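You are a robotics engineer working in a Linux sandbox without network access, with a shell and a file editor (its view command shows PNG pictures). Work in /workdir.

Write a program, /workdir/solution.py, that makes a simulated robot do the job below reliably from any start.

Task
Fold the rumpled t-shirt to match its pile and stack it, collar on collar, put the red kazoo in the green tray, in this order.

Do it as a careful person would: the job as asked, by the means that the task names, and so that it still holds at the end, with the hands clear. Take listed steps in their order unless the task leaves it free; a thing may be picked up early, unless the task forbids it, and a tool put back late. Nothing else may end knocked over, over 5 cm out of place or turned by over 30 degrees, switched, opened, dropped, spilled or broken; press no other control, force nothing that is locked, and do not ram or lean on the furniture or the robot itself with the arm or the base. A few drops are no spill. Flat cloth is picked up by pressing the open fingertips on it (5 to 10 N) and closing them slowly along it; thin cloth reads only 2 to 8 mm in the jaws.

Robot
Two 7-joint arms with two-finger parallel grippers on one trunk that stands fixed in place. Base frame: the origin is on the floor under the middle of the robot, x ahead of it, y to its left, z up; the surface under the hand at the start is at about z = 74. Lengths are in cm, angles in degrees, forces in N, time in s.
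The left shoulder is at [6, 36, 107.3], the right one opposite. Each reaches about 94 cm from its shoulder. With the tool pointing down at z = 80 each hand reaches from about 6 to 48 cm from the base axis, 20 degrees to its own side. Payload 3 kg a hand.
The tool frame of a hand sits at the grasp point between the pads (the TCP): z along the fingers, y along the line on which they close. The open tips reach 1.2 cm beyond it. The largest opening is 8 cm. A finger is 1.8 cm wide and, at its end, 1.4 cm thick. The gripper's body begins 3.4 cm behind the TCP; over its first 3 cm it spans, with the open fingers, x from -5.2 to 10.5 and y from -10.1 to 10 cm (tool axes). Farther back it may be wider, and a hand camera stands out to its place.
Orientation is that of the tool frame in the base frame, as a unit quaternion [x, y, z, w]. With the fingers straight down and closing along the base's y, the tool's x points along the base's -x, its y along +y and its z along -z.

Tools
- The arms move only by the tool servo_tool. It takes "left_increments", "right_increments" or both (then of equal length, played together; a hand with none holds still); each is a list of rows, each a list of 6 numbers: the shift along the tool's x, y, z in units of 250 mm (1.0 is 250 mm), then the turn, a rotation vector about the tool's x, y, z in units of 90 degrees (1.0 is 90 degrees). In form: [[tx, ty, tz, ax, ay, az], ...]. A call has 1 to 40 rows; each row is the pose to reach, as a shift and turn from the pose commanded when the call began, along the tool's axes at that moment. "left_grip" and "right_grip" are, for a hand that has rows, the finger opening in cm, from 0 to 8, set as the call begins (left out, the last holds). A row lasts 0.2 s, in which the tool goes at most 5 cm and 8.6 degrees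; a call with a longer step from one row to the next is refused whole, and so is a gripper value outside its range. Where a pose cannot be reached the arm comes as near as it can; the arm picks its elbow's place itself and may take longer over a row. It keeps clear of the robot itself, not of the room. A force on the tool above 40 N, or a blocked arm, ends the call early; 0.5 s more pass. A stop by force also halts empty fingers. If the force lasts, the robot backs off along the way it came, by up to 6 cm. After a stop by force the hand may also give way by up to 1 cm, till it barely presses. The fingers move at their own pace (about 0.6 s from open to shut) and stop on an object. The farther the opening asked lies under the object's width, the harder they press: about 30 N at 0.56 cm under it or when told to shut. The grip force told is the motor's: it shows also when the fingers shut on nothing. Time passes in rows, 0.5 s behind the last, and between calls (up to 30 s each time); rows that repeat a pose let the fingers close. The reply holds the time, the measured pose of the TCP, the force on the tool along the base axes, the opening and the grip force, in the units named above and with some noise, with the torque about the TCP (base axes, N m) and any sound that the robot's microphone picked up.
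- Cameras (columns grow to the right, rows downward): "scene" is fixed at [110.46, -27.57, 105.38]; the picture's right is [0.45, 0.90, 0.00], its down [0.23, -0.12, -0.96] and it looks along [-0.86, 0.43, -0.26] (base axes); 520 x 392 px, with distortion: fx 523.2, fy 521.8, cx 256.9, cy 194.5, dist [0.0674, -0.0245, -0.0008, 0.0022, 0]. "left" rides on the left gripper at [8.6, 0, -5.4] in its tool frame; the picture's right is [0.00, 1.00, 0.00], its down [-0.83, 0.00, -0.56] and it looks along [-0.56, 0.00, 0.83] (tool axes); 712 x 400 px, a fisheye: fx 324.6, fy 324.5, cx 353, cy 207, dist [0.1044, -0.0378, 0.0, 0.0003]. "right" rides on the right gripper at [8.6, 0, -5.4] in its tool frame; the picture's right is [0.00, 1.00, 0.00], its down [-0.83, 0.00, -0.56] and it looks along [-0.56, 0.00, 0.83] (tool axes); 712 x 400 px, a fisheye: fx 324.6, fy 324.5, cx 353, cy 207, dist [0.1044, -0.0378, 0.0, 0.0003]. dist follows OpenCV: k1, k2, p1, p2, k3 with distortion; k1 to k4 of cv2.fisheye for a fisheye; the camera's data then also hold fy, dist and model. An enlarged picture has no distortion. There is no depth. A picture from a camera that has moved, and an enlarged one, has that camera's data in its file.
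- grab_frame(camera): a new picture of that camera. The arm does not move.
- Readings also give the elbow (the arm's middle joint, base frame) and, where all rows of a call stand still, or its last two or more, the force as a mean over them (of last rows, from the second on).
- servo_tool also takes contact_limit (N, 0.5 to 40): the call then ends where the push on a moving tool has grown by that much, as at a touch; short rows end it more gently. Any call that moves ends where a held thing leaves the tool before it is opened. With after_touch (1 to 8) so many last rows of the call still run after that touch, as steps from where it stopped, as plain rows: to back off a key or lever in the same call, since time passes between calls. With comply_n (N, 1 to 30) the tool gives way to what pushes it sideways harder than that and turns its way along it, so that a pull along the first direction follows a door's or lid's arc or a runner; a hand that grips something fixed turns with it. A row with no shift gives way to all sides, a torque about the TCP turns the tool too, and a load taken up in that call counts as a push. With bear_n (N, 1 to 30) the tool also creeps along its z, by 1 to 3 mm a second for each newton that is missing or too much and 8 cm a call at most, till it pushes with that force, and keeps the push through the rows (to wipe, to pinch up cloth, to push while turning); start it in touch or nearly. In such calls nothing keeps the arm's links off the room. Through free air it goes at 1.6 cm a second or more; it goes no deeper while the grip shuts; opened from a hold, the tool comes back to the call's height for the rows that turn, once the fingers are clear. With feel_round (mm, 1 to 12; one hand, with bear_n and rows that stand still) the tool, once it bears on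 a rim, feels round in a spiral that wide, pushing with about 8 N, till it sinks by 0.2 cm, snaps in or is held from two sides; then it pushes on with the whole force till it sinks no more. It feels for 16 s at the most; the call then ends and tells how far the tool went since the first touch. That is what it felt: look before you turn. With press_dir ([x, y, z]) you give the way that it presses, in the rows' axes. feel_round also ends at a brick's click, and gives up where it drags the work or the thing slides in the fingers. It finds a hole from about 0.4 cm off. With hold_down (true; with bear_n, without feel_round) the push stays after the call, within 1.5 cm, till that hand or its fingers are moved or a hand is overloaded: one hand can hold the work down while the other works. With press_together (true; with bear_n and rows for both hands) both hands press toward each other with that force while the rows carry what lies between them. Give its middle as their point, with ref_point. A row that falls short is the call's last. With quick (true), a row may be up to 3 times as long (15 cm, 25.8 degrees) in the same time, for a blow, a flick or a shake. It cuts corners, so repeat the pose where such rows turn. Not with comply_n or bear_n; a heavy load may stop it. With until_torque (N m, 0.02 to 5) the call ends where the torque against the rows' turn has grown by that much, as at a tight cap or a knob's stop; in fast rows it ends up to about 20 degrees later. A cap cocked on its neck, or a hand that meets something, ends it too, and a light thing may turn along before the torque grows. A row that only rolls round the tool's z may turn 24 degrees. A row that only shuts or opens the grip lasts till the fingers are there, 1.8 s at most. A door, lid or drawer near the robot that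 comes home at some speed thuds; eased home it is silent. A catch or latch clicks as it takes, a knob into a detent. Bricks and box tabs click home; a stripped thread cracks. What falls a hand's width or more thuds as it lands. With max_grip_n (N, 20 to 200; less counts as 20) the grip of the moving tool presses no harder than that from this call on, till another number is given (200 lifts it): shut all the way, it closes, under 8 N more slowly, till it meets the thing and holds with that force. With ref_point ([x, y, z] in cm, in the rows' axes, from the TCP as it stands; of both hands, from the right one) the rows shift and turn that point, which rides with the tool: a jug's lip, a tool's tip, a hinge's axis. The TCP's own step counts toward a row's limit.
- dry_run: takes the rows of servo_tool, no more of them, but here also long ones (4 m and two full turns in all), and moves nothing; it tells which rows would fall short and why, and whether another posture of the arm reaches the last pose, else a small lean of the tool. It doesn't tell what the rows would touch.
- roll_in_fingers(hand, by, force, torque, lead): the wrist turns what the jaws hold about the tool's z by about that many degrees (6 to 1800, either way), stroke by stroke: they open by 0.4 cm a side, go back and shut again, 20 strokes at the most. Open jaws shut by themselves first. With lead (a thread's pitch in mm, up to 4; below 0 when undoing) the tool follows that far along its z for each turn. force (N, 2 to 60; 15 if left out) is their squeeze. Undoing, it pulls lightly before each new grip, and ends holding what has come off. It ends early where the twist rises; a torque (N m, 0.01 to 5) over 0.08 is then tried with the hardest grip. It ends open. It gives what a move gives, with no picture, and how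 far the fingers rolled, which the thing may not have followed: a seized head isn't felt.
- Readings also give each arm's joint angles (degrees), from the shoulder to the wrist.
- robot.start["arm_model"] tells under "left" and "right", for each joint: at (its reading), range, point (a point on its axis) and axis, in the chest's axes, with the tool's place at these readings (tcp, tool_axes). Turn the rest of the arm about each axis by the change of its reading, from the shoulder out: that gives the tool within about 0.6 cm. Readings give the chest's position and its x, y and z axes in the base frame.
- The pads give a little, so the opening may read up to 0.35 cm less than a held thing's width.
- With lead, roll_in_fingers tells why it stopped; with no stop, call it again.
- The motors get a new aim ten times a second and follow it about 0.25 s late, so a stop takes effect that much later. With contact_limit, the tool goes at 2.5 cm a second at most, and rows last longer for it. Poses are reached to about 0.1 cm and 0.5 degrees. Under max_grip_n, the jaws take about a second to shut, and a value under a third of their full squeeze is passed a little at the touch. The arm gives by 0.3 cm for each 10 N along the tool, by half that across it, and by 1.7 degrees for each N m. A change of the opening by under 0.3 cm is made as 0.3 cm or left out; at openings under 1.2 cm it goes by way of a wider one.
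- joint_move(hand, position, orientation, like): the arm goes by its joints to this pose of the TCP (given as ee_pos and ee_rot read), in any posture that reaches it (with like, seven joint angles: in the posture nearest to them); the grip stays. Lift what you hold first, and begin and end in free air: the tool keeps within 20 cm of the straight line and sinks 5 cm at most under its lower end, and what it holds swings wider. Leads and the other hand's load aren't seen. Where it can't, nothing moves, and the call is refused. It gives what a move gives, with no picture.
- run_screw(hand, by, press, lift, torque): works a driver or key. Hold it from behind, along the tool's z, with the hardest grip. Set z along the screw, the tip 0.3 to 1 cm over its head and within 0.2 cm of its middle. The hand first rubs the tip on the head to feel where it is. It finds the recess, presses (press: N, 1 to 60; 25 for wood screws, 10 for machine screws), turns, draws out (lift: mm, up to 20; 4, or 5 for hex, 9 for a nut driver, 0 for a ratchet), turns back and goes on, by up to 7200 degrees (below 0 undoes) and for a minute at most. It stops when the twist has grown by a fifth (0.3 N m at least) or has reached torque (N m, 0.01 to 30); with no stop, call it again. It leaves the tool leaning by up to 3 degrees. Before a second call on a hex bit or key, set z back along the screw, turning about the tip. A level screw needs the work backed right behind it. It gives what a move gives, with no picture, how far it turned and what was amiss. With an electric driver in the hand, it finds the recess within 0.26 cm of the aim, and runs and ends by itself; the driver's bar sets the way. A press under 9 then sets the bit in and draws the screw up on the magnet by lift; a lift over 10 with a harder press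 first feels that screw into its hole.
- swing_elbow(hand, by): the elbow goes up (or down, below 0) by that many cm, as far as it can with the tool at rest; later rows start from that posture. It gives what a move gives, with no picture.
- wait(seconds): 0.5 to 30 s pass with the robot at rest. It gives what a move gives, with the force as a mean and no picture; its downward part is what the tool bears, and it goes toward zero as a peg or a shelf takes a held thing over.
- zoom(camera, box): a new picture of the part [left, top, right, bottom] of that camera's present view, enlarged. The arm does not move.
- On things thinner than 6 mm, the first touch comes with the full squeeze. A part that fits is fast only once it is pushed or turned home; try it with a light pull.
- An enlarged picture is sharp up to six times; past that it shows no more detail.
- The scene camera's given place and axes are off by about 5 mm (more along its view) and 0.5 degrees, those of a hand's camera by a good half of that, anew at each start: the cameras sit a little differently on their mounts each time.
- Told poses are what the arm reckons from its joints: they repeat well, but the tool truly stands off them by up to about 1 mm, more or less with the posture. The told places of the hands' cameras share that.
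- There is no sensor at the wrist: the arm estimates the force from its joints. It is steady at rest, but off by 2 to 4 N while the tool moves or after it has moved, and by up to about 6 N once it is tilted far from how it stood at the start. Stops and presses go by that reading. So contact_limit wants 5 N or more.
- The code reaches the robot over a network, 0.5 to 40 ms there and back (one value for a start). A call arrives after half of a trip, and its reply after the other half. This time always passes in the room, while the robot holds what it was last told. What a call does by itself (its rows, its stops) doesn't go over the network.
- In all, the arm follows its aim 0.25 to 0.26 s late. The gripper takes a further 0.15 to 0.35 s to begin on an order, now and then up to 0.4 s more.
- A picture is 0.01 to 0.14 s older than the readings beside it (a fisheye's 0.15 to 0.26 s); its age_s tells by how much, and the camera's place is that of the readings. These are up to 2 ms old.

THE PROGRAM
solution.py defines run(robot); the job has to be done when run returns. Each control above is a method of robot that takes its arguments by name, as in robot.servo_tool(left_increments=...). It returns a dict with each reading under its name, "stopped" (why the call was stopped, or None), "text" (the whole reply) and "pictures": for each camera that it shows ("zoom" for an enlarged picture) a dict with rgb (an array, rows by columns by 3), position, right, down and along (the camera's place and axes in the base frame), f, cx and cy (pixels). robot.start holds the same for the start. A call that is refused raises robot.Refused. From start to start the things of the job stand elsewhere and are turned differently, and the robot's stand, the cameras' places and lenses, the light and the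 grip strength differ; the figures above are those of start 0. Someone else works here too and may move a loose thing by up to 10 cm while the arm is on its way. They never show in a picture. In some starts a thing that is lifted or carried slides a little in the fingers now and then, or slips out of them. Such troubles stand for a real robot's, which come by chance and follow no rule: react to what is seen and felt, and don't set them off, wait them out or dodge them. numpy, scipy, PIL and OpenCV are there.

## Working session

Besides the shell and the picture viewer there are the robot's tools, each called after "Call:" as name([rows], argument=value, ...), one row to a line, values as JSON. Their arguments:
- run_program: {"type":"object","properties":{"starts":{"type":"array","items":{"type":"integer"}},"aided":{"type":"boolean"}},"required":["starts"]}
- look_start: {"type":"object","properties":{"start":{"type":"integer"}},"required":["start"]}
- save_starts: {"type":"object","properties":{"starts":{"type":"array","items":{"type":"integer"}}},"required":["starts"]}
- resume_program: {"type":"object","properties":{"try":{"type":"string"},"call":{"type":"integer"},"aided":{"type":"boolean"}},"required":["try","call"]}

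Start 0 reads:
time_s: 0.0
left_ee_pos: [47.63, 27.49, 98.57]
left_ee_rot: [0.002, 1.0, 0.001, -0.001]
left_ft_force: [0.0, 0.0, 0.0]
left_torque: [0.0, 0.0, 0.0]
left_finger_gap: 8.0
left_finger_force: 0.1
left_joint angles: [6.4, -14.1, 5.3, 148.0, 1.7, 46.2, 10.1]
left_elbow: [6.21, 35.21, 139.9]
right_ee_pos: [52.45, -13.6, 102.48]
right_ee_rot: [-0.002, 1.0, 0.001, 0.0]
right_ft_force: [0.0, 0.0, 0.0]
right_torque: [0.0, 0.0, 0.0]
right_finger_gap: 8.0
right_finger_force: 0.1
right_joint angles: [20.7, -2.5, 5.0, 128.7, 0.3, 53.7, 25.3]
right_elbow: [12.19, -32.9, 139.22]
chest position: [-0.0, -0.0, 107.3]
chest axes: [[1.0, 0.0, 0.0], [0.0, 1.0, 0.0], [0.0, 0.0, 1.0]]
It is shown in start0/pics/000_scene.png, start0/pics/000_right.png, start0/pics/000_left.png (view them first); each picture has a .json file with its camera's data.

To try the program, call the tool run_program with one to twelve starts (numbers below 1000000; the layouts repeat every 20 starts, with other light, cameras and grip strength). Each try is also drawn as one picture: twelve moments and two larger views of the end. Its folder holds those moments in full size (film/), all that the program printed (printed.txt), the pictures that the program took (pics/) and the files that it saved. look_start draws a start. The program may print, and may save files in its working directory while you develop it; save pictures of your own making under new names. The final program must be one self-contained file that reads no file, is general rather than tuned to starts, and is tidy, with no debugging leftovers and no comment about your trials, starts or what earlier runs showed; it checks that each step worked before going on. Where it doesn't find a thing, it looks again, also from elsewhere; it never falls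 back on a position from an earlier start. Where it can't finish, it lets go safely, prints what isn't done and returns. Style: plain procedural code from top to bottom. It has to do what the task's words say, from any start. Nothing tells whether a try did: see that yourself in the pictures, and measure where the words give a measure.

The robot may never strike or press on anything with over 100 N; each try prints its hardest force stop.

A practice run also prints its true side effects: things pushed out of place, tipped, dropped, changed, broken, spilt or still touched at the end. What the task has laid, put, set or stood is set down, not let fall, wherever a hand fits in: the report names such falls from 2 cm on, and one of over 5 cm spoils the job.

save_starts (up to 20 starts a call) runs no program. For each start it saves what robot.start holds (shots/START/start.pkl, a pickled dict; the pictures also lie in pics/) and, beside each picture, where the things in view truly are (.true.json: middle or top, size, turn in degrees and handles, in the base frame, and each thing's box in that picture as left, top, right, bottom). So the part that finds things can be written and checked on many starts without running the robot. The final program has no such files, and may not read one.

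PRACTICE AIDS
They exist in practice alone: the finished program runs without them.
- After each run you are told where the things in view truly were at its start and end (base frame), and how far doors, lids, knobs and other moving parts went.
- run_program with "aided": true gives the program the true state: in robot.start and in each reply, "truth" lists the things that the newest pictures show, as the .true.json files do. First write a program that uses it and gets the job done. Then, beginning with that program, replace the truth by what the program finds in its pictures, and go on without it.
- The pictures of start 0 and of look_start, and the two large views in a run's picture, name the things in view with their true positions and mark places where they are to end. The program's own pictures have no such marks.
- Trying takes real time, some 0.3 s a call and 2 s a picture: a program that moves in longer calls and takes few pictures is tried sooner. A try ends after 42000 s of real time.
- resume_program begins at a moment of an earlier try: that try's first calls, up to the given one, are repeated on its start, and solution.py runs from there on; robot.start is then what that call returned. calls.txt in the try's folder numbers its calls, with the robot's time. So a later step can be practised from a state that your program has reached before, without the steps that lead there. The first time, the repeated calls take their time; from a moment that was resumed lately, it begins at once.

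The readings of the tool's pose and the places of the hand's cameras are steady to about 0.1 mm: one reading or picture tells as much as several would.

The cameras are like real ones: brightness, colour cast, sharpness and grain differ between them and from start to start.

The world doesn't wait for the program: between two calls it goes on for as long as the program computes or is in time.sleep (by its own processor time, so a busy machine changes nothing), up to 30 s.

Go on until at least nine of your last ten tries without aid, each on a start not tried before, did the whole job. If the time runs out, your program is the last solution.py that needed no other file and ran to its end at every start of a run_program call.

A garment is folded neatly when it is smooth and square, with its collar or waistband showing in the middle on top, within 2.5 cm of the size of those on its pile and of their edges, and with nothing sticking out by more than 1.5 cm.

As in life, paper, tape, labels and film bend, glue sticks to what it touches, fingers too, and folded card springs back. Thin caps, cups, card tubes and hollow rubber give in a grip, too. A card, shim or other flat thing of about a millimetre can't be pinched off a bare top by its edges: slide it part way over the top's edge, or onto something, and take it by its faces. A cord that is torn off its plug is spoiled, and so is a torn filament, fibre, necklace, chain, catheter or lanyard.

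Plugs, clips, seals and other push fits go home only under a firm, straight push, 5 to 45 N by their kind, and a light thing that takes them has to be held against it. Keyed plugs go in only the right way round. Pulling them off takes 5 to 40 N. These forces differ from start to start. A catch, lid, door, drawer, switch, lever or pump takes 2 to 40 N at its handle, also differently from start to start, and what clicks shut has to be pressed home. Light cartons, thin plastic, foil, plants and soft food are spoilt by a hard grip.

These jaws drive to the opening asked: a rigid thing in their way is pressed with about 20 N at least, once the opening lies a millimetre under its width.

```bash
cd /workdir && ls -laR . | head -50 && cat start0/pics/*.json; nproc; free -g; python3 -c "import cv2, scipy, numpy; print(cv2.__version__, scipy.__version__, numpy.__version__)"; pip list 2>/dev/null
```

```text
.:
total 16
drwxr-xr-x  4 agent agent 4096 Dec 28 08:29 .
drwxr-xr-x 22 root  root  4096 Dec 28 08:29 ..
drwxr-xr-x  2 agent agent 4096 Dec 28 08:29 pics
drwxr-xr-x  3 agent agent 4096 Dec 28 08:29 start0

./pics:
total 8
drwxr-xr-x 2 agent agent 4096 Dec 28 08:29 .
drwxr-xr-x 4 agent agent 4096 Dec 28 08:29 ..

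./start0:
total 12
drwxr-xr-x 3 agent agent 4096 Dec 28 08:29 .
drwxr-xr-x 4 agent agent 4096 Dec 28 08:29 ..
drwxr-xr-x 2 agent agent 4096 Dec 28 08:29 pics

./start0/pics:
total 996
drwxr-xr-x 2 agent agent   4096 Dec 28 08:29 .
drwxr-xr-x 3 agent agent   4096 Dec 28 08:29 ..
-rw-r--r-- 1 agent agent    266 Jan  1  1970 000_left.json
-rw-r--r-- 1 agent agent 380299 Jan  1  1970 000_left.png
-rw-r--r-- 1 agent agent    267 Jan  1  1970 000_right.json
-rw-r--r-- 1 agent agent 338298 Jan  1  1970 000_right.png
-rw-r--r-- 1 agent agent    272 Jan  1  1970 000_scene.json
-rw-r--r-- 1 agent agent 277702 Jan  1  1970 000_scene.png
{"position": [38.93, 27.52, 103.97], "right": [0.0025, 1.0, 0.0027], "down": [0.8281, -0.0036, 0.5606], "along": [0.5606, 0.0009, -0.8281], "f": 324.6, "cx": 353.0, "cy": 207.0, "fy": 324.5, "dist": [0.1044, -0.0378, 0.0, 0.0003], "model": "fisheye", "age_s": 0.186}{"position": [43.74, -13.68, 107.96], "right": [-0.0034, 1.0, 0.0027], "down": [0.8266, 0.0013, 0.5628], "along": [0.5628, 0.0042, -0.8266], "f": 324.6, "cx": 353.0, "cy": 207.0, "fy": 324.5, "dist": [0.1044, -0.0378, 0.0, 0.0003], "model": "fisheye", "age_s": 0.211}{"position": [110.46, -27.57, 105.38], "right": [0.4456, 0.8952, 0.0], "down": [0.235, -0.117, -0.9649], "along": [-0.8638, 0.43, -0.2625], "f": 523.2, "cx": 256.9, "cy": 194.5, "fy": 521.8, "dist": [0.0674, -0.0245, -0.0008, 0.0022, 0], "model": "radial", "age_s": 0.098}2
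               total        used        free      shared  buff/cache   available
Mem:               3           0           3           0           0           3
Swap:              0           0           0
4.12.0 1.16.1 2.3.5
```

View /workdir/start0/pics/000_scene.png

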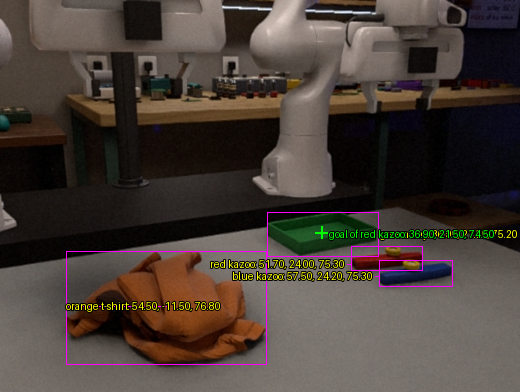

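View /workdir/start0/pics/000_right.png

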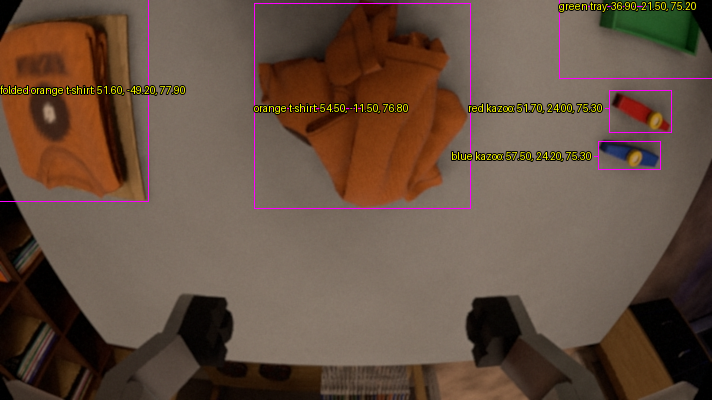

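View /workdir/start0/pics/000_left.png

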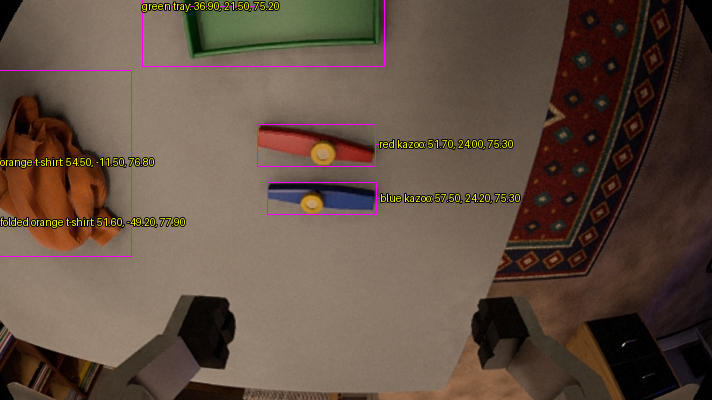

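Call:
save_starts(starts=[0,1,2,3,4,5,6,7,8,9,10,11,12,13,14,15,16,17,18,19])

```text
shots/0: start.pkl, pics/000_scene.true.json, pics/000_right.true.json, pics/000_left.true.json
shots/1: start.pkl, pics/000_scene.true.json, pics/000_right.true.json, pics/000_left.true.json
shots/2: start.pkl, pics/000_scene.true.json, pics/000_right.true.json, pics/000_left.true.json
shots/3: start.pkl, pics/000_scene.true.json, pics/000_right.true.json, pics/000_left.true.json
shots/4: start.pkl, pics/000_scene.true.json, pics/000_right.true.json, pics/000_left.true.json
shots/5: start.pkl, pics/000_scene.true.json, pics/000_right.true.json, pics/000_left.true.json
shots/6: start.pkl, pics/000_scene.true.json, pics/000_right.true.json, pics/000_left.true.json
shots/7: start.pkl, pics/000_scene.true.json, pics/000_right.true.json, pics/000_left.true.json
shots/8: start.pkl, pics/000_scene.true.json, pics/000_right.true.json, pics/000_left.true.json
shots/9: start.pkl, pics/000_scene.true.json, pics/000_right.true.json, pics/000_left.true.json
shots/10: start.pkl, pics/000_scene.true.json, pics/000_right.true.json, pics/000_left.true.json
shots/11: start.pkl, pics/000_scene.true.json, pics/000_right.true.json, pics/000_left.true.json
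shots/12: start.pkl, pics/000_scene.true.json, pics/000_right.true.json, pics/000_left.true.json
shots/13: start.pkl, pics/000_scene.true.json, pics/000_right.true.json, pics/000_left.true.json
shots/14: start.pkl, pics/000_scene.true.json, pics/000_right.true.json, pics/000_left.true.json
shots/15: start.pkl, pics/000_scene.true.json, pics/000_right.true.json, pics/000_left.true.json
shots/16: start.pkl, pics/000_scene.true.json, pics/000_right.true.json, pics/000_left.true.json
shots/17: start.pkl, pics/000_scene.true.json, pics/000_right.true.json, pics/000_left.true.json
shots/18: start.pkl, pics/000_scene.true.json, pics/000_right.true.json, pics/000_left.true.json
shots/19: start.pkl, pics/000_scene.true.json, pics/000_right.true.json, pics/000_left.true.json
```

```bash
cd /workdir && ls shots/0 shots/0/pics; cat shots/0/pics/*.true.json; echo; python3 -c "
import pickle
s=pickle.load(open('shots/0/start.pkl','rb'))
for k,v in s.items():
    if k=='pictures':
        for c,p in v.items(): print(c,{a:(b if a!='rgb' else b.shape) for a,b in p.items()})
    else: print(k,':',v)
"; python3 -m pip list 2>/dev/null; which gcc g++ cc clang; python3 --version; python3 -c "import torch" ; python3 -c "import mujoco"; python3 -c "import numba";python3 -c "import sklearn"; python3 -c "import matplotlib"
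```

```text
shots/0:
pics
start.pkl

shots/0/pics:
000_left.json
000_left.png
000_left.true.json
000_right.json
000_right.png
000_right.true.json
000_scene.json
000_scene.png
000_scene.true.json
{"time_s": 0.0, "things": [{"name": "orange t-shirt", "centre": [54.5, -11.5, 76.8], "corners": [[62.7, -2.8, 75.2], [43.5, -9.4, 75.1], [49.1, -22.9, 74.7], [64.4, -12.5, 77.8]], "top_z": 81.3, "own_corners": [[56.6, -5.3, 74.2], [47.7, -7.8, 74.2], [44.9, -10.6, 74.1], [62.9, -7.5, 74.1]], "lies_open": 0.2, "neck": [51.8, -21.4, 74.2], "box": [-8, 70, 131, 256]}, {"name": "red kazoo", "centre": [51.7, 24.0, 75.3], "size": [11.2, 2.3, 2.7], "yaw": 79.0, "tilt": 0, "foot_top_z": [74.0, 76.7], "box": [257, 124, 375, 166]}, {"name": "green tray", "top": [36.9, 21.5, 74.5], "size": [15.0, 10.0], "yaw": -88.0}, {"name": "blue kazoo", "centre": [57.5, 24.2, 75.3], "size": [11.2, 2.3, 2.7], "yaw": -96.0, "tilt": 0, "foot_top_z": [74.0, 76.7], "box": [267, 182, 376, 214]}, {"name": "green tray", "centre": [36.9, 21.5, 75.2], "size": [16.0, 11.0, 2.5], "yaw": -88.0, "tilt": 0, "foot_top_z": [74.0, 76.5], "box": [142, -96, 384, 66]}, {"name": "folded orange t-shirt", "centre": [51.6, -49.2, 77.9], "size": [18.9, 22.9, 2.1], "yaw": -99.0, "tilt": 0, "foot_top_z": [76.9, 78.9], "box": [-42, 209, -34, 234]}]}{"time_s": 0.0, "things": [{"name": "orange t-shirt", "centre": [54.5, -11.5, 76.8], "corners": [[62.7, -2.8, 75.2], [43.5, -9.4, 75.1], [49.1, -22.9, 74.7], [64.4, -12.5, 77.8]], "top_z": 81.3, "own_corners": [[56.6, -5.3, 74.2], [47.7, -7.8, 74.2], [44.9, -10.6, 74.1], [62.9, -7.5, 74.1]], "lies_open": 0.2, "neck": [51.8, -21.4, 74.2], "box": [254, 3, 470, 208]}, {"name": "red kazoo", "centre": [51.7, 24.0, 75.3], "size": [11.2, 2.3, 2.7], "yaw": 79.0, "tilt": 0, "foot_top_z": [74.0,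 76.7], "box": [609, 90, 671, 132]}, {"name": "green tray", "top": [36.9, 21.5, 74.5], "size": [15.0, 10.0], "yaw": -88.0}, {"name": "blue kazoo", "centre": [57.5, 24.2, 75.3], "size": [11.2, 2.3, 2.7], "yaw": -96.0, "tilt": 0, "foot_top_z": [74.0, 76.7], "box": [598, 141, 660, 169]}, {"name": "green tray", "centre": [36.9, 21.5, 75.2], "size": [16.0, 11.0, 2.5], "yaw": -88.0, "tilt": 0, "foot_top_z": [74.0, 76.5], "box": [559, -96, 734, 78]}, {"name": "folded orange t-shirt", "centre": [51.6, -49.2, 77.9], "size": [18.9, 22.9, 2.1], "yaw": -99.0, "tilt": 0, "foot_top_z": [76.9, 78.9], "box": [-25, -21, 148, 201]}]}{"time_s": 0.0, "things": [{"name": "orange t-shirt", "centre": [54.5, -11.5, 76.8], "corners": [[62.7, -2.8, 75.2], [43.5, -9.4, 75.1], [49.1, -22.9, 74.7], [64.4, -12.5, 77.8]], "top_z": 81.3, "own_corners": [[56.6, -5.3, 74.2], [47.7, -7.8, 74.2], [44.9, -10.6, 74.1], [62.9, -7.5, 74.1]], "lies_open": 0.2, "neck": [51.8, -21.4, 74.2], "box": [66, 251, 266, 364]}, {"name": "red kazoo", "centre": [51.7, 24.0, 75.3], "size": [11.2, 2.3, 2.7], "yaw": 79.0, "tilt": 0, "foot_top_z": [74.0, 76.7], "box": [351, 246, 422, 270]}, {"name": "green tray", "top": [36.9, 21.5, 74.5], "size": [15.0, 10.0], "yaw": -88.0}, {"name": "blue kazoo", "centre": [57.5, 24.2, 75.3], "size": [11.2, 2.3, 2.7], "yaw": -96.0, "tilt": 0, "foot_top_z": [74.0, 76.7], "box": [379, 260, 452, 286]}, {"name": "green tray", "centre": [36.9, 21.5, 75.2], "size": [16.0, 11.0, 2.5], "yaw": -88.0, "tilt": 0, "foot_top_z": [74.0, 76.5], "box": [267, 212, 378, 256]}, {"name": "folded orange t-shirt", "centre": [51.6, -49.2, 77.9], "size": [18.9, 22.9, 2.1], "yaw": -99.0, "tilt": 0, "foot_top_z": [76.9, 78.9]}]}
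stopped : None
text : time_s: 0.0
left_ee_pos: [47.63, 27.49, 98.57]
left_ee_rot: [0.002, 1.0, 0.001, -0.001]
left_ft_force: [0.0, 0.0, 0.0]
left_torque: [0.0, 0.0, 0.0]
left_finger_gap: 8.0
left_finger_force: 0.1
left_joint angles: [6.4, -14.1, 5.3, 148.0, 1.7, 46.2, 10.1]
left_elbow: [6.21, 35.21, 139.9]
right_ee_pos: [52.45, -13.6, 102.48]
right_ee_rot: [-0.002, 1.0, 0.001, 0.0]
right_ft_force: [0.0, 0.0, 0.0]
right_torque: [0.0, 0.0, 0.0]
right_finger_gap: 8.0
right_finger_force: 0.1
right_joint angles: [20.7, -2.5, 5.0, 128.7, 0.3, 53.7, 25.3]
right_elbow: [12.19, -32.9, 139.22]
chest position: [-0.0, -0.0, 107.3]
chest axes: [[1.0, 0.0, 0.0], [0.0, 1.0, 0.0], [0.0, 0.0, 1.0]]
time_s : 0.0
left_ee_pos : [47.63, 27.49, 98.57]
left_ee_rot : [0.002, 1.0, 0.001, -0.001]
left_ft_force : [0.0, 0.0, 0.0]
left_torque : [0.0, 0.0, 0.0]
left_finger_gap : 8.0
left_finger_force : 0.1
left_joint angles : [6.4, -14.1, 5.3, 148.0, 1.7, 46.2, 10.1]
left_elbow : [6.21, 35.21, 139.9]
right_ee_pos : [52.45, -13.6, 102.48]
right_ee_rot : [-0.002, 1.0, 0.001, 0.0]
right_ft_force : [0.0, 0.0, 0.0]
right_torque : [0.0, 0.0, 0.0]
right_finger_gap : 8.0
right_finger_force : 0.1
right_joint angles : [20.7, -2.5, 5.0, 128.7, 0.3, 53.7, 25.3]
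right_elbow : [12.19, -32.9, 139.22]
chest position : [-0.0, -0.0, 107.3]
chest axes : [[1.0, 0.0, 0.0], [0.0, 1.0, 0.0], [0.0, 0.0, 1.0]]
scene {'position': array([110.46, -27.57, 105.38]), 'right': array([0.4456, 0.8952, 0.    ]), 'down': array([ 0.235 , -0.117 , -0.9649]), 'along': array([-0.8638,  0.43  , -0.2625]), 'f': 523.2, 'cx': 256.9, 'cy': 194.5, 'fy': 521.8, 'dist': array([ 0.0674, -0.0245, -0.0008,  0.0022,  0.    ]), 'model': 'radial', 'age_s': 0.098, 'rgb': (392, 520, 3)}
right {'position': array([ 43.74, -13.68, 107.96]), 'right': array([-0.0034,  1.    ,  0.0027]), 'down': array([0.8266, 0.0013, 0.5628]), 'along': array([ 0.5628,  0.0042, -0.8266]), 'f': 324.6, 'cx': 353.0, 'cy': 207.0, 'fy': 324.5, 'dist': array([ 0.1044, -0.0378,  0.    ,  0.0003]), 'model': 'fisheye', 'age_s': 0.211, 'rgb': (400, 712, 3)}
left {'position': array([ 38.93,  27.52, 103.97]), 'right': array([0.0025, 1.    , 0.0027]), 'down': array([ 0.8281, -0.0036,  0.5606]), 'along': array([ 0.5606,  0.0009, -0.8281]), 'f': 324.6, 'cx': 353.0, 'cy': 207.0, 'fy': 324.5, 'dist': array([ 0.1044, -0.0378,  0.    ,  0.0003]), 'model': 'fisheye', 'age_s': 0.186, 'rgb': (400, 712, 3)}
arm_model : {'left': {'at': [6.36, -14.1, 5.26, 147.95, 1.7, 46.19, 10.11], 'range': [[-164.0, 164.0], [-99.0, 99.0], [-164.0, 164.0], [6.0, 174.0], [-164.0, 164.0], [-33.0, 179.0], [-209.0, 119.0]], 'point': [[6.0, 36.0, 0.0], [6.0, 36.0, 0.0], [-1.65, 36.85, 30.65], [6.19, 35.22, 32.65], [39.0, 29.04, 11.97], [39.0, 29.04, 11.97], [47.64, 27.48, 1.25]], 'axis': [[0.0, 0.0, -1.0], [0.1107, 0.9939, 0.0], [0.2421, -0.027, -0.9699], [0.1986, 0.9798, 0.0223], [-0.7091, 0.128, 0.6934], [0.1785, 0.9839, 0.0009], [0.0014, -0.0012, 1.0]], 'slides': [False, False, False, False, False, False, False], 'tcp': [47.63, 27.49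, -8.75], 'tool_axes': [[-1.0, 0.0029, 0.0014], [0.0029, 1.0, 0.0012], [-0.0014, 0.0012, -1.0]]}, 'right': {'at': [20.73, -2.46, 4.97, 128.73, 0.33, 53.66, 25.34], 'range': [[-164.0, 164.0], [-99.0, 99.0], [-164.0, 164.0], [6.0, 174.0], [-164.0, 164.0], [-33.0, 179.0], [-209.0, 119.0]], 'point': [[6.0, -36.0, 0.0], [6.0, -36.0, 0.0], [4.73, -36.48, 31.57], [12.16, -32.9, 31.92], [44.48, -17.42, 15.86], [44.48, -17.42, 15.86], [52.42, -13.61, 5.17]], 'axis': [[0.0, 0.0, 1.0], [-0.354, 0.9352, 0.0], [-0.0402, -0.0152, 0.9991], [-0.4337, 0.9011, -0.0037], [0.7274, 0.3477, -0.5916], [-0.4307, 0.9025, 0.0009], [0.0006, 0.0012, -1.0]], 'slides': [False, False, False, False, False, False, False], 'tcp': [52.43, -13.6, -4.83], 'tool_axes': [[-1.0, -0.0029, -0.0006], [-0.0029, 1.0, 0.0012], [0.0006, 0.0012, -1.0]]}}
Python 3.13.15which: no gcc in (/usr/local/sbin:/usr/local/bin:/usr/sbin:/usr/bin:/sbin:/bin)
which: no g++ in (/usr/local/sbin:/usr/local/bin:/usr/sbin:/usr/bin:/sbin:/bin)
which: no cc in (/usr/local/sbin:/usr/local/bin:/usr/sbin:/usr/bin:/sbin:/bin)
which: no clang in (/usr/local/sbin:/usr/local/bin:/usr/sbin:/usr/bin:/sbin:/bin)
Traceback (most recent call last):
  File "<string>", line 1, in <module>
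    import torch
ModuleNotFoundError: No module named 'torch'
Traceback (most recent call last):
  File "<string>", line 1, in <module>
    import numba
ModuleNotFoundError: No module named 'numba'
Traceback (most recent call last):
  File "<string>", line 1, in <module>
    import sklearn
ModuleNotFoundError: No module named 'sklearn'
Traceback (most recent call last):
  File "<string>", line 1, in <module>
    import matplotlib
ModuleNotFoundError: No module named 'matplotlib'
```

```bash
cd /workdir && mkdir -p dev && cat > dev/mont.py <<'E'
import pickle,numpy as np,cv2
for cam,sz,cols in (('scene',(390,294),5),('right',(490,275),4),('left',(490,275),4)):
    ims=[]
    for i in range(20):
        s=pickle.load(open(f'shots/{i}/start.pkl','rb'))
        im=cv2.resize(s['pictures'][cam]['rgb'][:,:,::-1],sz,interpolation=cv2.INTER_AREA)
        cv2.putText(im,str(i),(5,20),0,0.7,(0,255,255),2)
        ims.append(im)
    cv2.imwrite(f'dev/m_{cam}.png',np.vstack([np.hstack(ims[k:k+cols]) for k in range(0,20,cols)]))
E
python3 dev/mont.py
```

```text
(no output)
```

View /workdir/dev/m_scene.png

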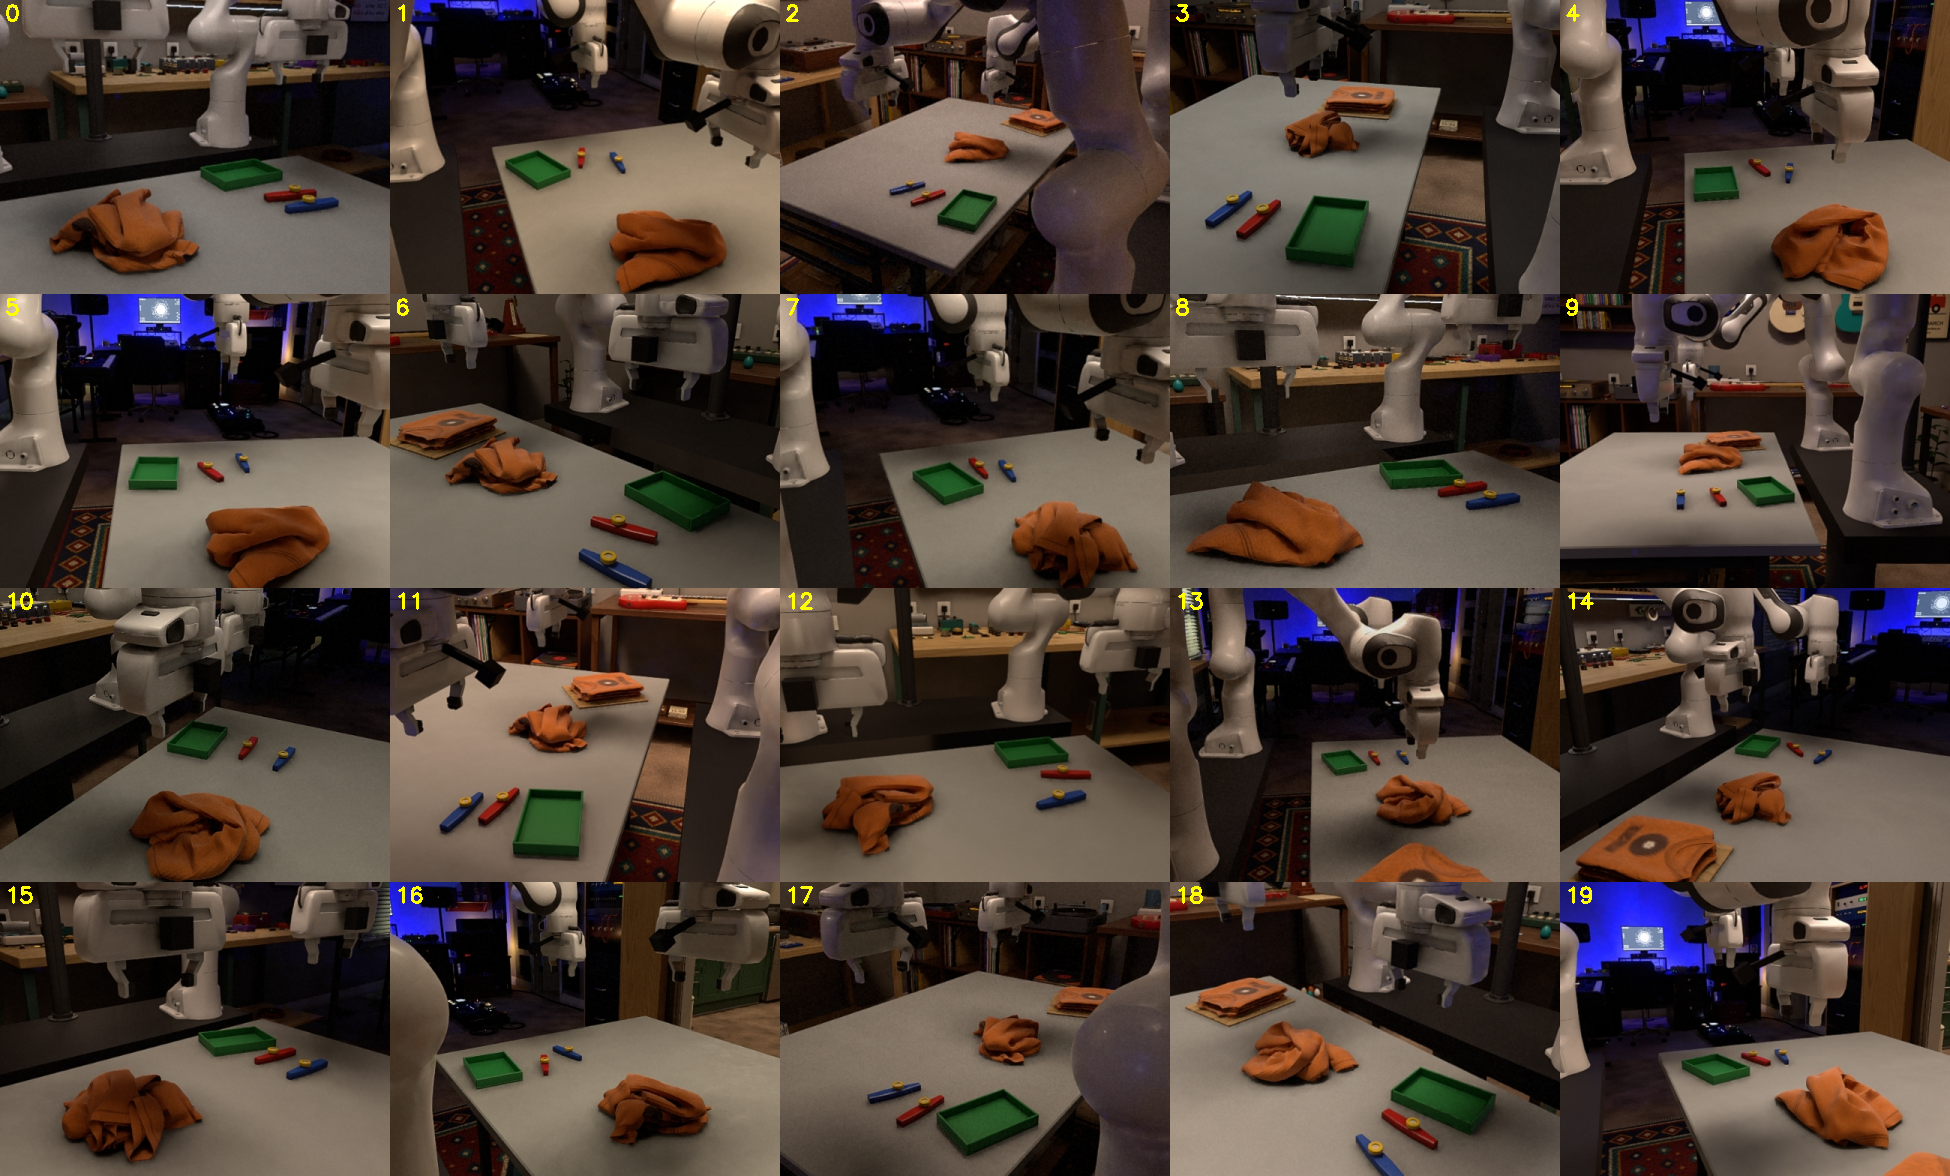

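View /workdir/dev/m_right.png

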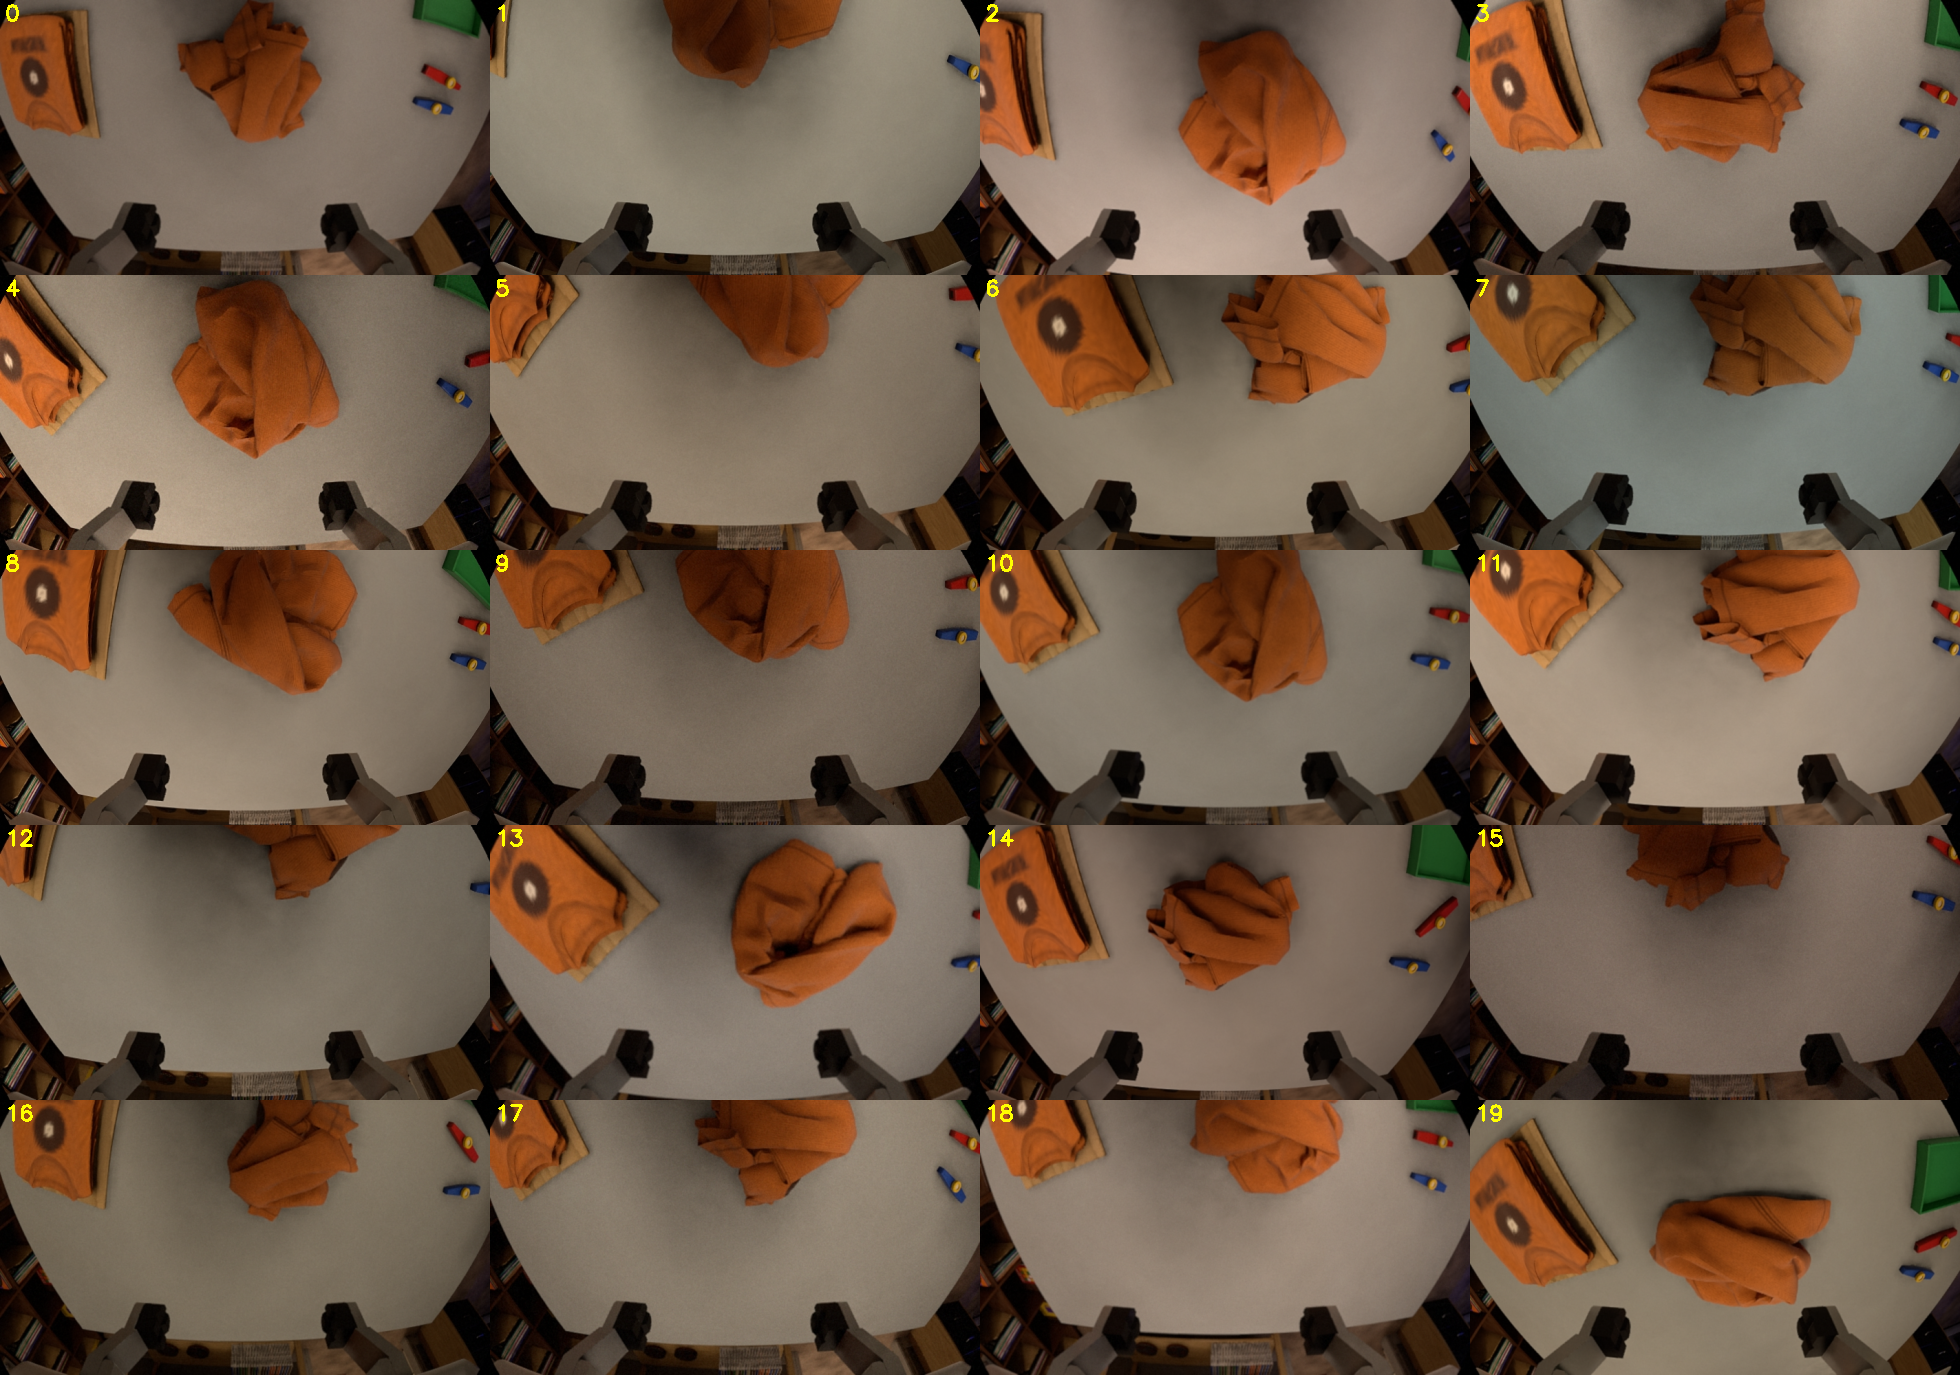

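View /workdir/dev/m_left.png

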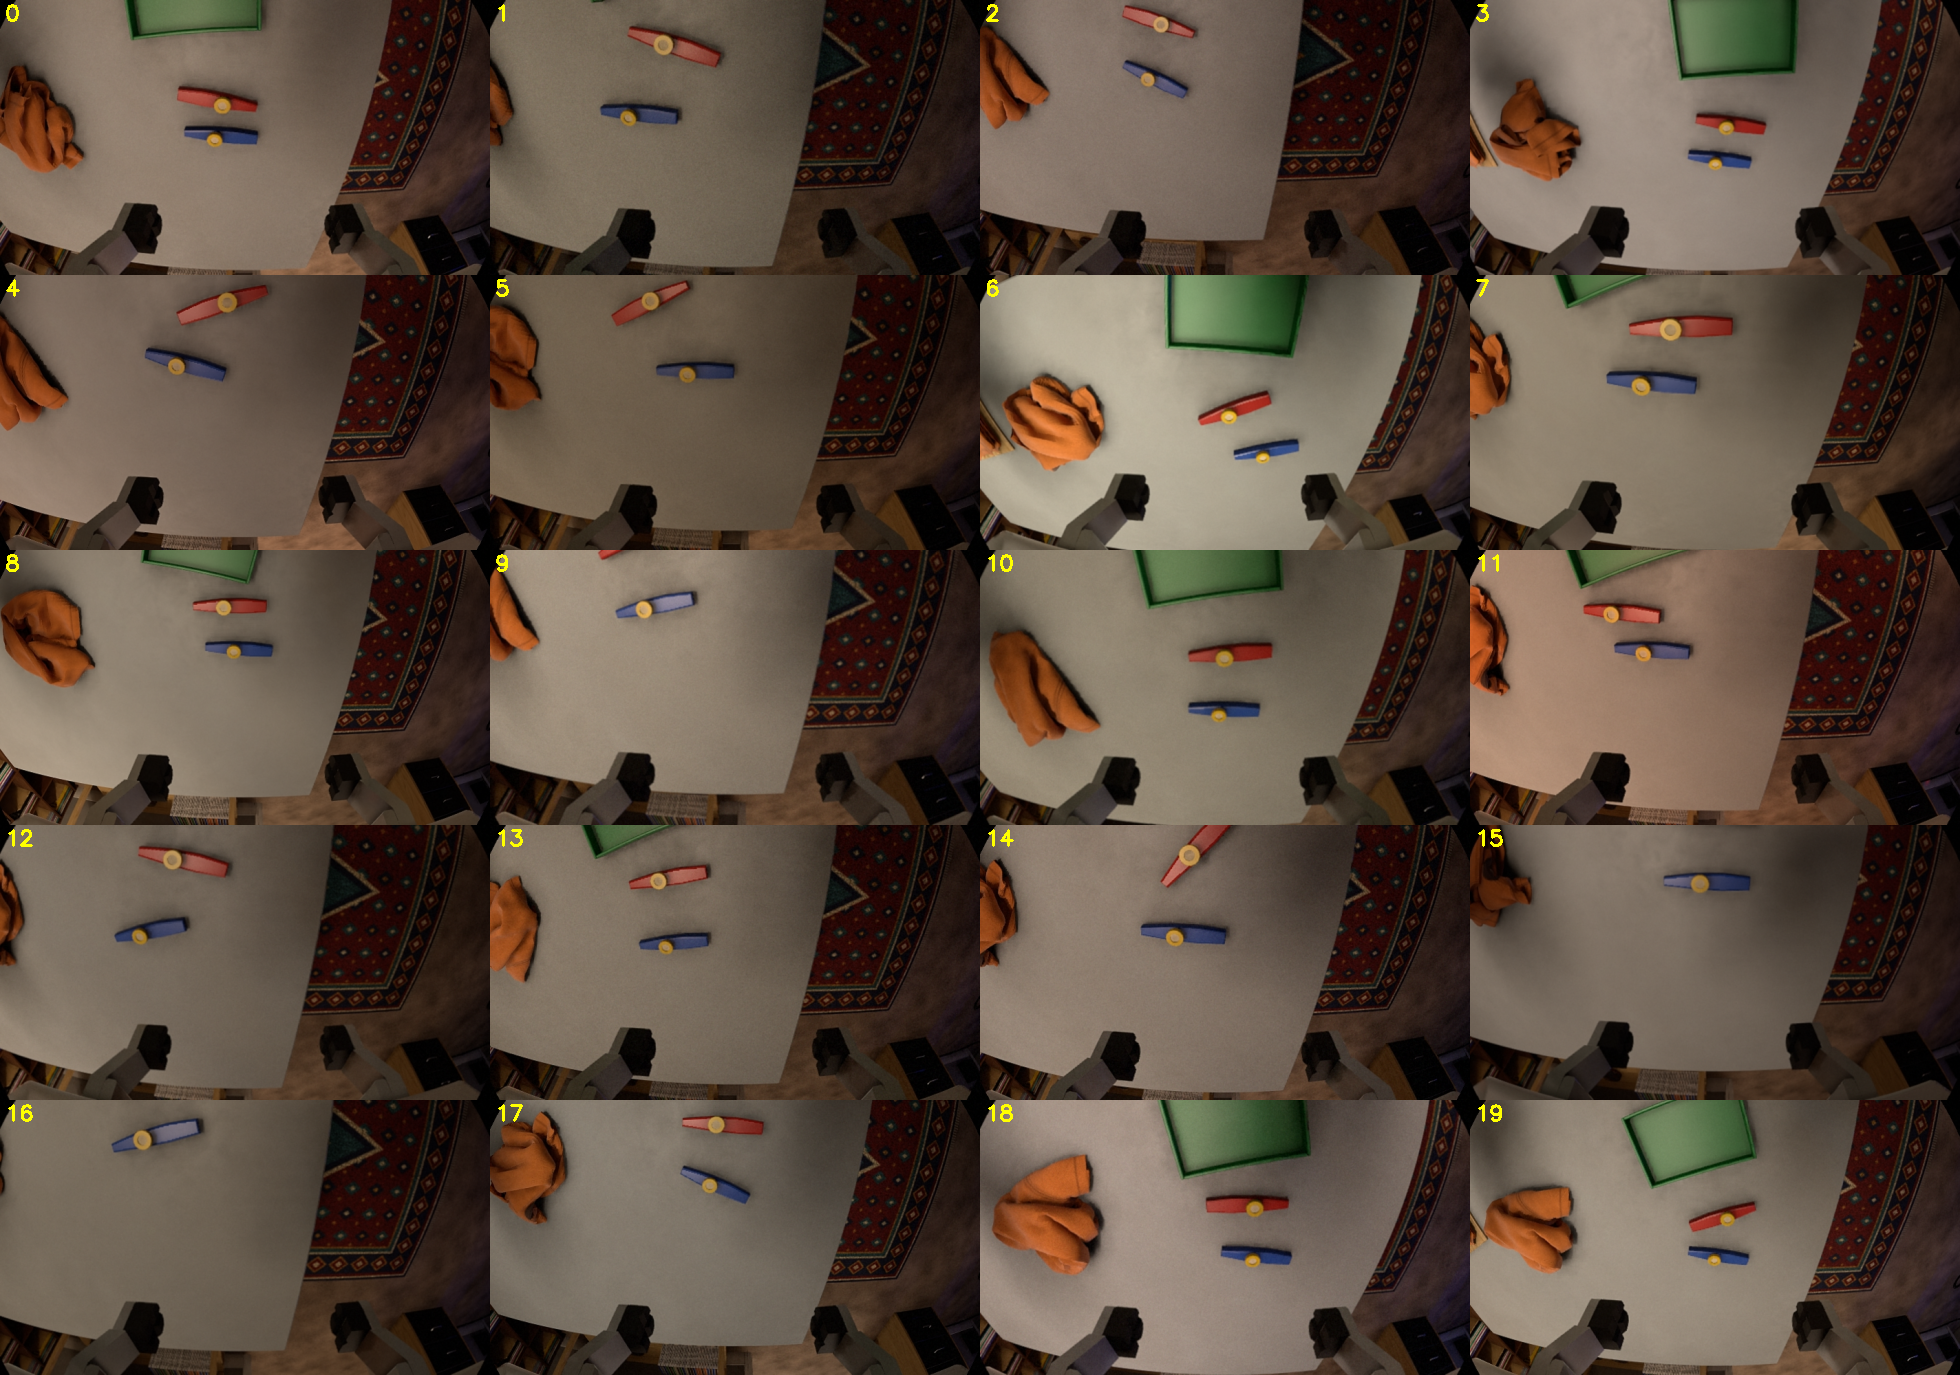

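```bash
cd /workdir && python3 -c "
import json,pickle
for i in range(20):
    s=pickle.load(open(f'shots/{i}/start.pkl','rb'))
    d={}
    for c in ('scene','left','right'):
        for t in json.load(open(f'shots/{i}/pics/000_{c}.true.json'))['things']:
            t.pop('box',None)
            if 'top' in t: continue
            d[t['name']]=t
    print(i,s['left_ee_pos'],s['right_ee_pos'],s['chest position'],s['pictures']['scene']['position'])
    for k,t in d.items():
        if 'own_corners' in t: print('    ',k,t['centre'],t['lies_open'],t['top_z'])
        else: print('    ',k,t['centre'],t['size'],t['yaw'],t['foot_top_z'])
"
```

```text
0 [47.63, 27.49, 98.57] [52.45, -13.6, 102.48] [-0.0, -0.0, 107.3] [110.46 -27.57 105.38]
     orange t-shirt [54.5, -11.5, 76.8] 0.2 81.3
     red kazoo [51.7, 24.0, 75.3] [11.2, 2.3, 2.7] 79.0 [74.0, 76.7]
     blue kazoo [57.5, 24.2, 75.3] [11.2, 2.3, 2.7] -96.0 [74.0, 76.7]
     green tray [36.9, 21.5, 75.2] [16.0, 11.0, 2.5] -88.0 [74.0, 76.5]
     folded orange t-shirt [51.6, -49.2, 77.9] [18.9, 22.9, 2.1] -99.0 [76.9, 78.9]
1 [55.3, 31.76, 96.45] [64.99, -18.7, 94.74] [0.01, -0.0, 107.3] [ 18.18 -67.9  123.33]
     orange t-shirt [52.5, -18.2, 76.7] 0.24 81.7
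     red kazoo [51.0, 24.7, 75.3] [11.2, 2.3, 2.7] -112.0 [74.0, 76.7]
     blue kazoo [59.9, 18.5, 75.3] [11.2, 2.3, 2.7] -98.0 [74.0, 76.7]
     green tray [37.0, 21.3, 75.2] [16.0, 11.0, 2.5] -69.0 [74.0, 76.5]
2 [66.3, 15.38, 104.42] [58.97, -37.37, 95.01] [-0.02, -0.02, 107.29] [ -1.47  86.29 133.04]
     orange t-shirt [64.8, -31.0, 76.7] 0.24 81.7
     red kazoo [59.6, 5.9, 75.3] [11.2, 2.3, 2.7] 67.0 [74.0, 76.7]
     blue kazoo [68.5, 4.3, 75.3] [11.2, 2.3, 2.7] -120.0 [74.0, 76.7]
     green tray [45.9, 5.9, 75.2] [16.0, 11.0, 2.5] -84.0 [74.0, 76.5]
     folded orange t-shirt [57.2, -73.1, 75.8] [18.9, 22.9, 2.1] -107.0 [74.8, 76.9]
     shirt board [57.3, -72.9, 74.4] [21.0, 24.0, 0.8] -106.0 [74.0, 74.8]
3 [48.5, 27.35, 100.88] [57.69, -9.02, 96.55] [0.02, 0.02, 107.3] [ 24.05  84.44 117.58]
     orange t-shirt [60.0, -7.9, 76.8] 0.2 81.3
     red kazoo [57.5, 30.3, 75.3] [11.2, 2.3, 2.7] -99.0 [74.0, 76.7]
     green tray [43.8, 30.3, 75.2] [16.0, 11.0, 2.5] -85.0 [74.0, 76.5]
     blue kazoo [64.6, 28.7, 75.3] [11.2, 2.3, 2.7] -100.0 [74.0, 76.7]
     folded orange t-shirt [57.2, -37.8, 75.8] [18.9, 22.9, 2.1] -89.0 [74.8, 76.9]
     shirt board [57.3, -37.6, 74.4] [21.0, 24.0, 0.8] -88.0 [74.0, 74.8]
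4 [54.49, 31.26, 97.82] [51.7, -14.0, 96.48] [-0.0, -0.0, 107.3] [ 29.41 -69.19 116.45]
     orange t-shirt [55.0, -11.1, 76.7] 0.24 81.7
     red kazoo [48.5, 29.0, 75.3] [11.2, 2.3, 2.7] 107.0 [74.0, 76.7]
     blue kazoo [56.3, 23.6, 75.3] [11.2, 2.3, 2.7] -109.0 [74.0, 76.7]
     green tray [35.1, 20.1, 75.2] [16.0, 11.0, 2.5] -92.0 [74.0, 76.5]
     folded orange t-shirt [50.1, -48.9, 75.8] [18.9, 22.9, 2.1] -59.0 [74.8, 76.9]
     shirt board [50.0, -48.7, 74.4] [21.0, 24.0, 0.8] -58.0 [74.0, 74.8]
5 [56.49, 30.88, 99.55] [63.21, -17.4, 97.51] [0.01, 0.01, 107.32] [ 33.52 -71.24 111.67]
     orange t-shirt [53.0, -13.9, 76.7] 0.24 81.7
     red kazoo [49.8, 19.9, 75.3] [11.2, 2.3, 2.7] 109.0 [74.0, 76.7]
     blue kazoo [59.7, 25.3, 75.3] [11.2, 2.3, 2.7] -92.0 [74.0, 76.7]
     green tray [36.5, 20.1, 75.2] [16.0, 11.0, 2.5] -97.0 [74.0, 76.5]
     folded orange t-shirt [49.8, -52.9, 75.8] [18.9, 22.9, 2.1] -60.0 [74.8, 76.9]
     shirt board [49.8, -52.7, 74.4] [21.0, 24.0, 0.8] -59.0 [74.0, 74.8]
6 [46.4, 23.97, 97.19] [60.56, -17.99, 98.15] [-0.0, 0.0, 107.3] [ 97.16  61.73 110.88]
     orange t-shirt [58.1, -6.9, 76.8] 0.21 81.3
     red kazoo [55.2, 25.4, 75.3] [11.2, 2.3, 2.7] -68.0 [74.0, 76.7]
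     green tray [40.5, 25.1, 75.2] [16.0, 11.0, 2.5] -94.0 [74.0, 76.5]
     folded orange t-shirt [57.3, -38.3, 75.8] [18.9, 22.9, 2.1] -76.0 [74.8, 76.9]
     blue kazoo [63.6, 31.3, 75.3] [11.2, 2.3, 2.7] -79.0 [74.0, 76.7]
     shirt board [57.3, -38.1, 74.4] [21.0, 24.0, 0.8] -75.0 [74.0, 74.8]
7 [53.76, 24.18, 94.79] [56.04, -24.47, 97.73] [-0.0, -0.02, 107.3] [ 17.   -69.42 118.47]
     orange t-shirt [53.3, -16.7, 76.8] 0.2 81.3
     red kazoo [50.5, 21.0, 75.3] [11.2, 2.3, 2.7] -90.0 [74.0, 76.7]
     blue kazoo [57.1, 16.9, 75.3] [11.2, 2.3, 2.7] -97.0 [74.0, 76.7]
     green tray [40.0, 15.1, 75.2] [16.0, 11.0, 2.5] -76.0 [74.0, 76.5]
     folded orange t-shirt [47.4, -49.7, 75.8] [18.9, 22.9, 2.1] -61.0 [74.8, 76.9]
     shirt board [47.4, -49.5, 74.4] [21.0, 24.0, 0.8] -59.0 [74.0, 74.8]
8 [52.31, 26.72, 103.91] [54.47, -17.47, 98.01] [0.0, -0.02, 107.31] [111.4  -26.09 105.51]
     orange t-shirt [53.6, -14.1, 76.7] 0.25 81.7
     red kazoo [50.8, 24.4, 75.3] [11.2, 2.3, 2.7] -91.0 [74.0, 76.7]
     blue kazoo [58.1, 25.7, 75.3] [11.2, 2.3, 2.7] -94.0 [74.0, 76.7]
     green tray [40.1, 20.9, 75.2] [16.0, 11.0, 2.5] -105.0 [74.0, 76.5]
     folded orange t-shirt [47.7, -45.8, 75.8] [18.9, 22.9, 2.1] -115.0 [74.8, 76.9]
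     shirt board [47.9, -45.7, 74.4] [21.0, 24.0, 0.8] -114.0 [74.0, 74.8]
9 [56.72, 39.05, 99.47] [55.71, -11.72, 98.22] [-0.0, -0.02, 107.3] [ 37.58 126.44 112.28]
     orange t-shirt [50.2, -6.3, 76.7] 0.24 81.7
     red kazoo [44.9, 26.8, 75.3] [11.2, 2.3, 2.7] -70.0 [74.0, 76.7]
     blue kazoo [54.5, 28.2, 75.3] [11.2, 2.3, 2.7] -83.0 [74.0, 76.7]
     folded orange t-shirt [43.0, -36.5, 75.8] [18.9, 22.9, 2.1] -74.0 [74.8, 76.9]
     shirt board [43.0, -36.3, 74.4] [21.0, 24.0, 0.8] -73.0 [74.0, 74.8]Traceback (most recent call last):
  File "<string>", line 14, in <module>
    else: print('    ',k,t['centre'],t['size'],t['yaw'],t['foot_top_z'])
                                     ~^^^^^^^^
KeyError: 'size'
```

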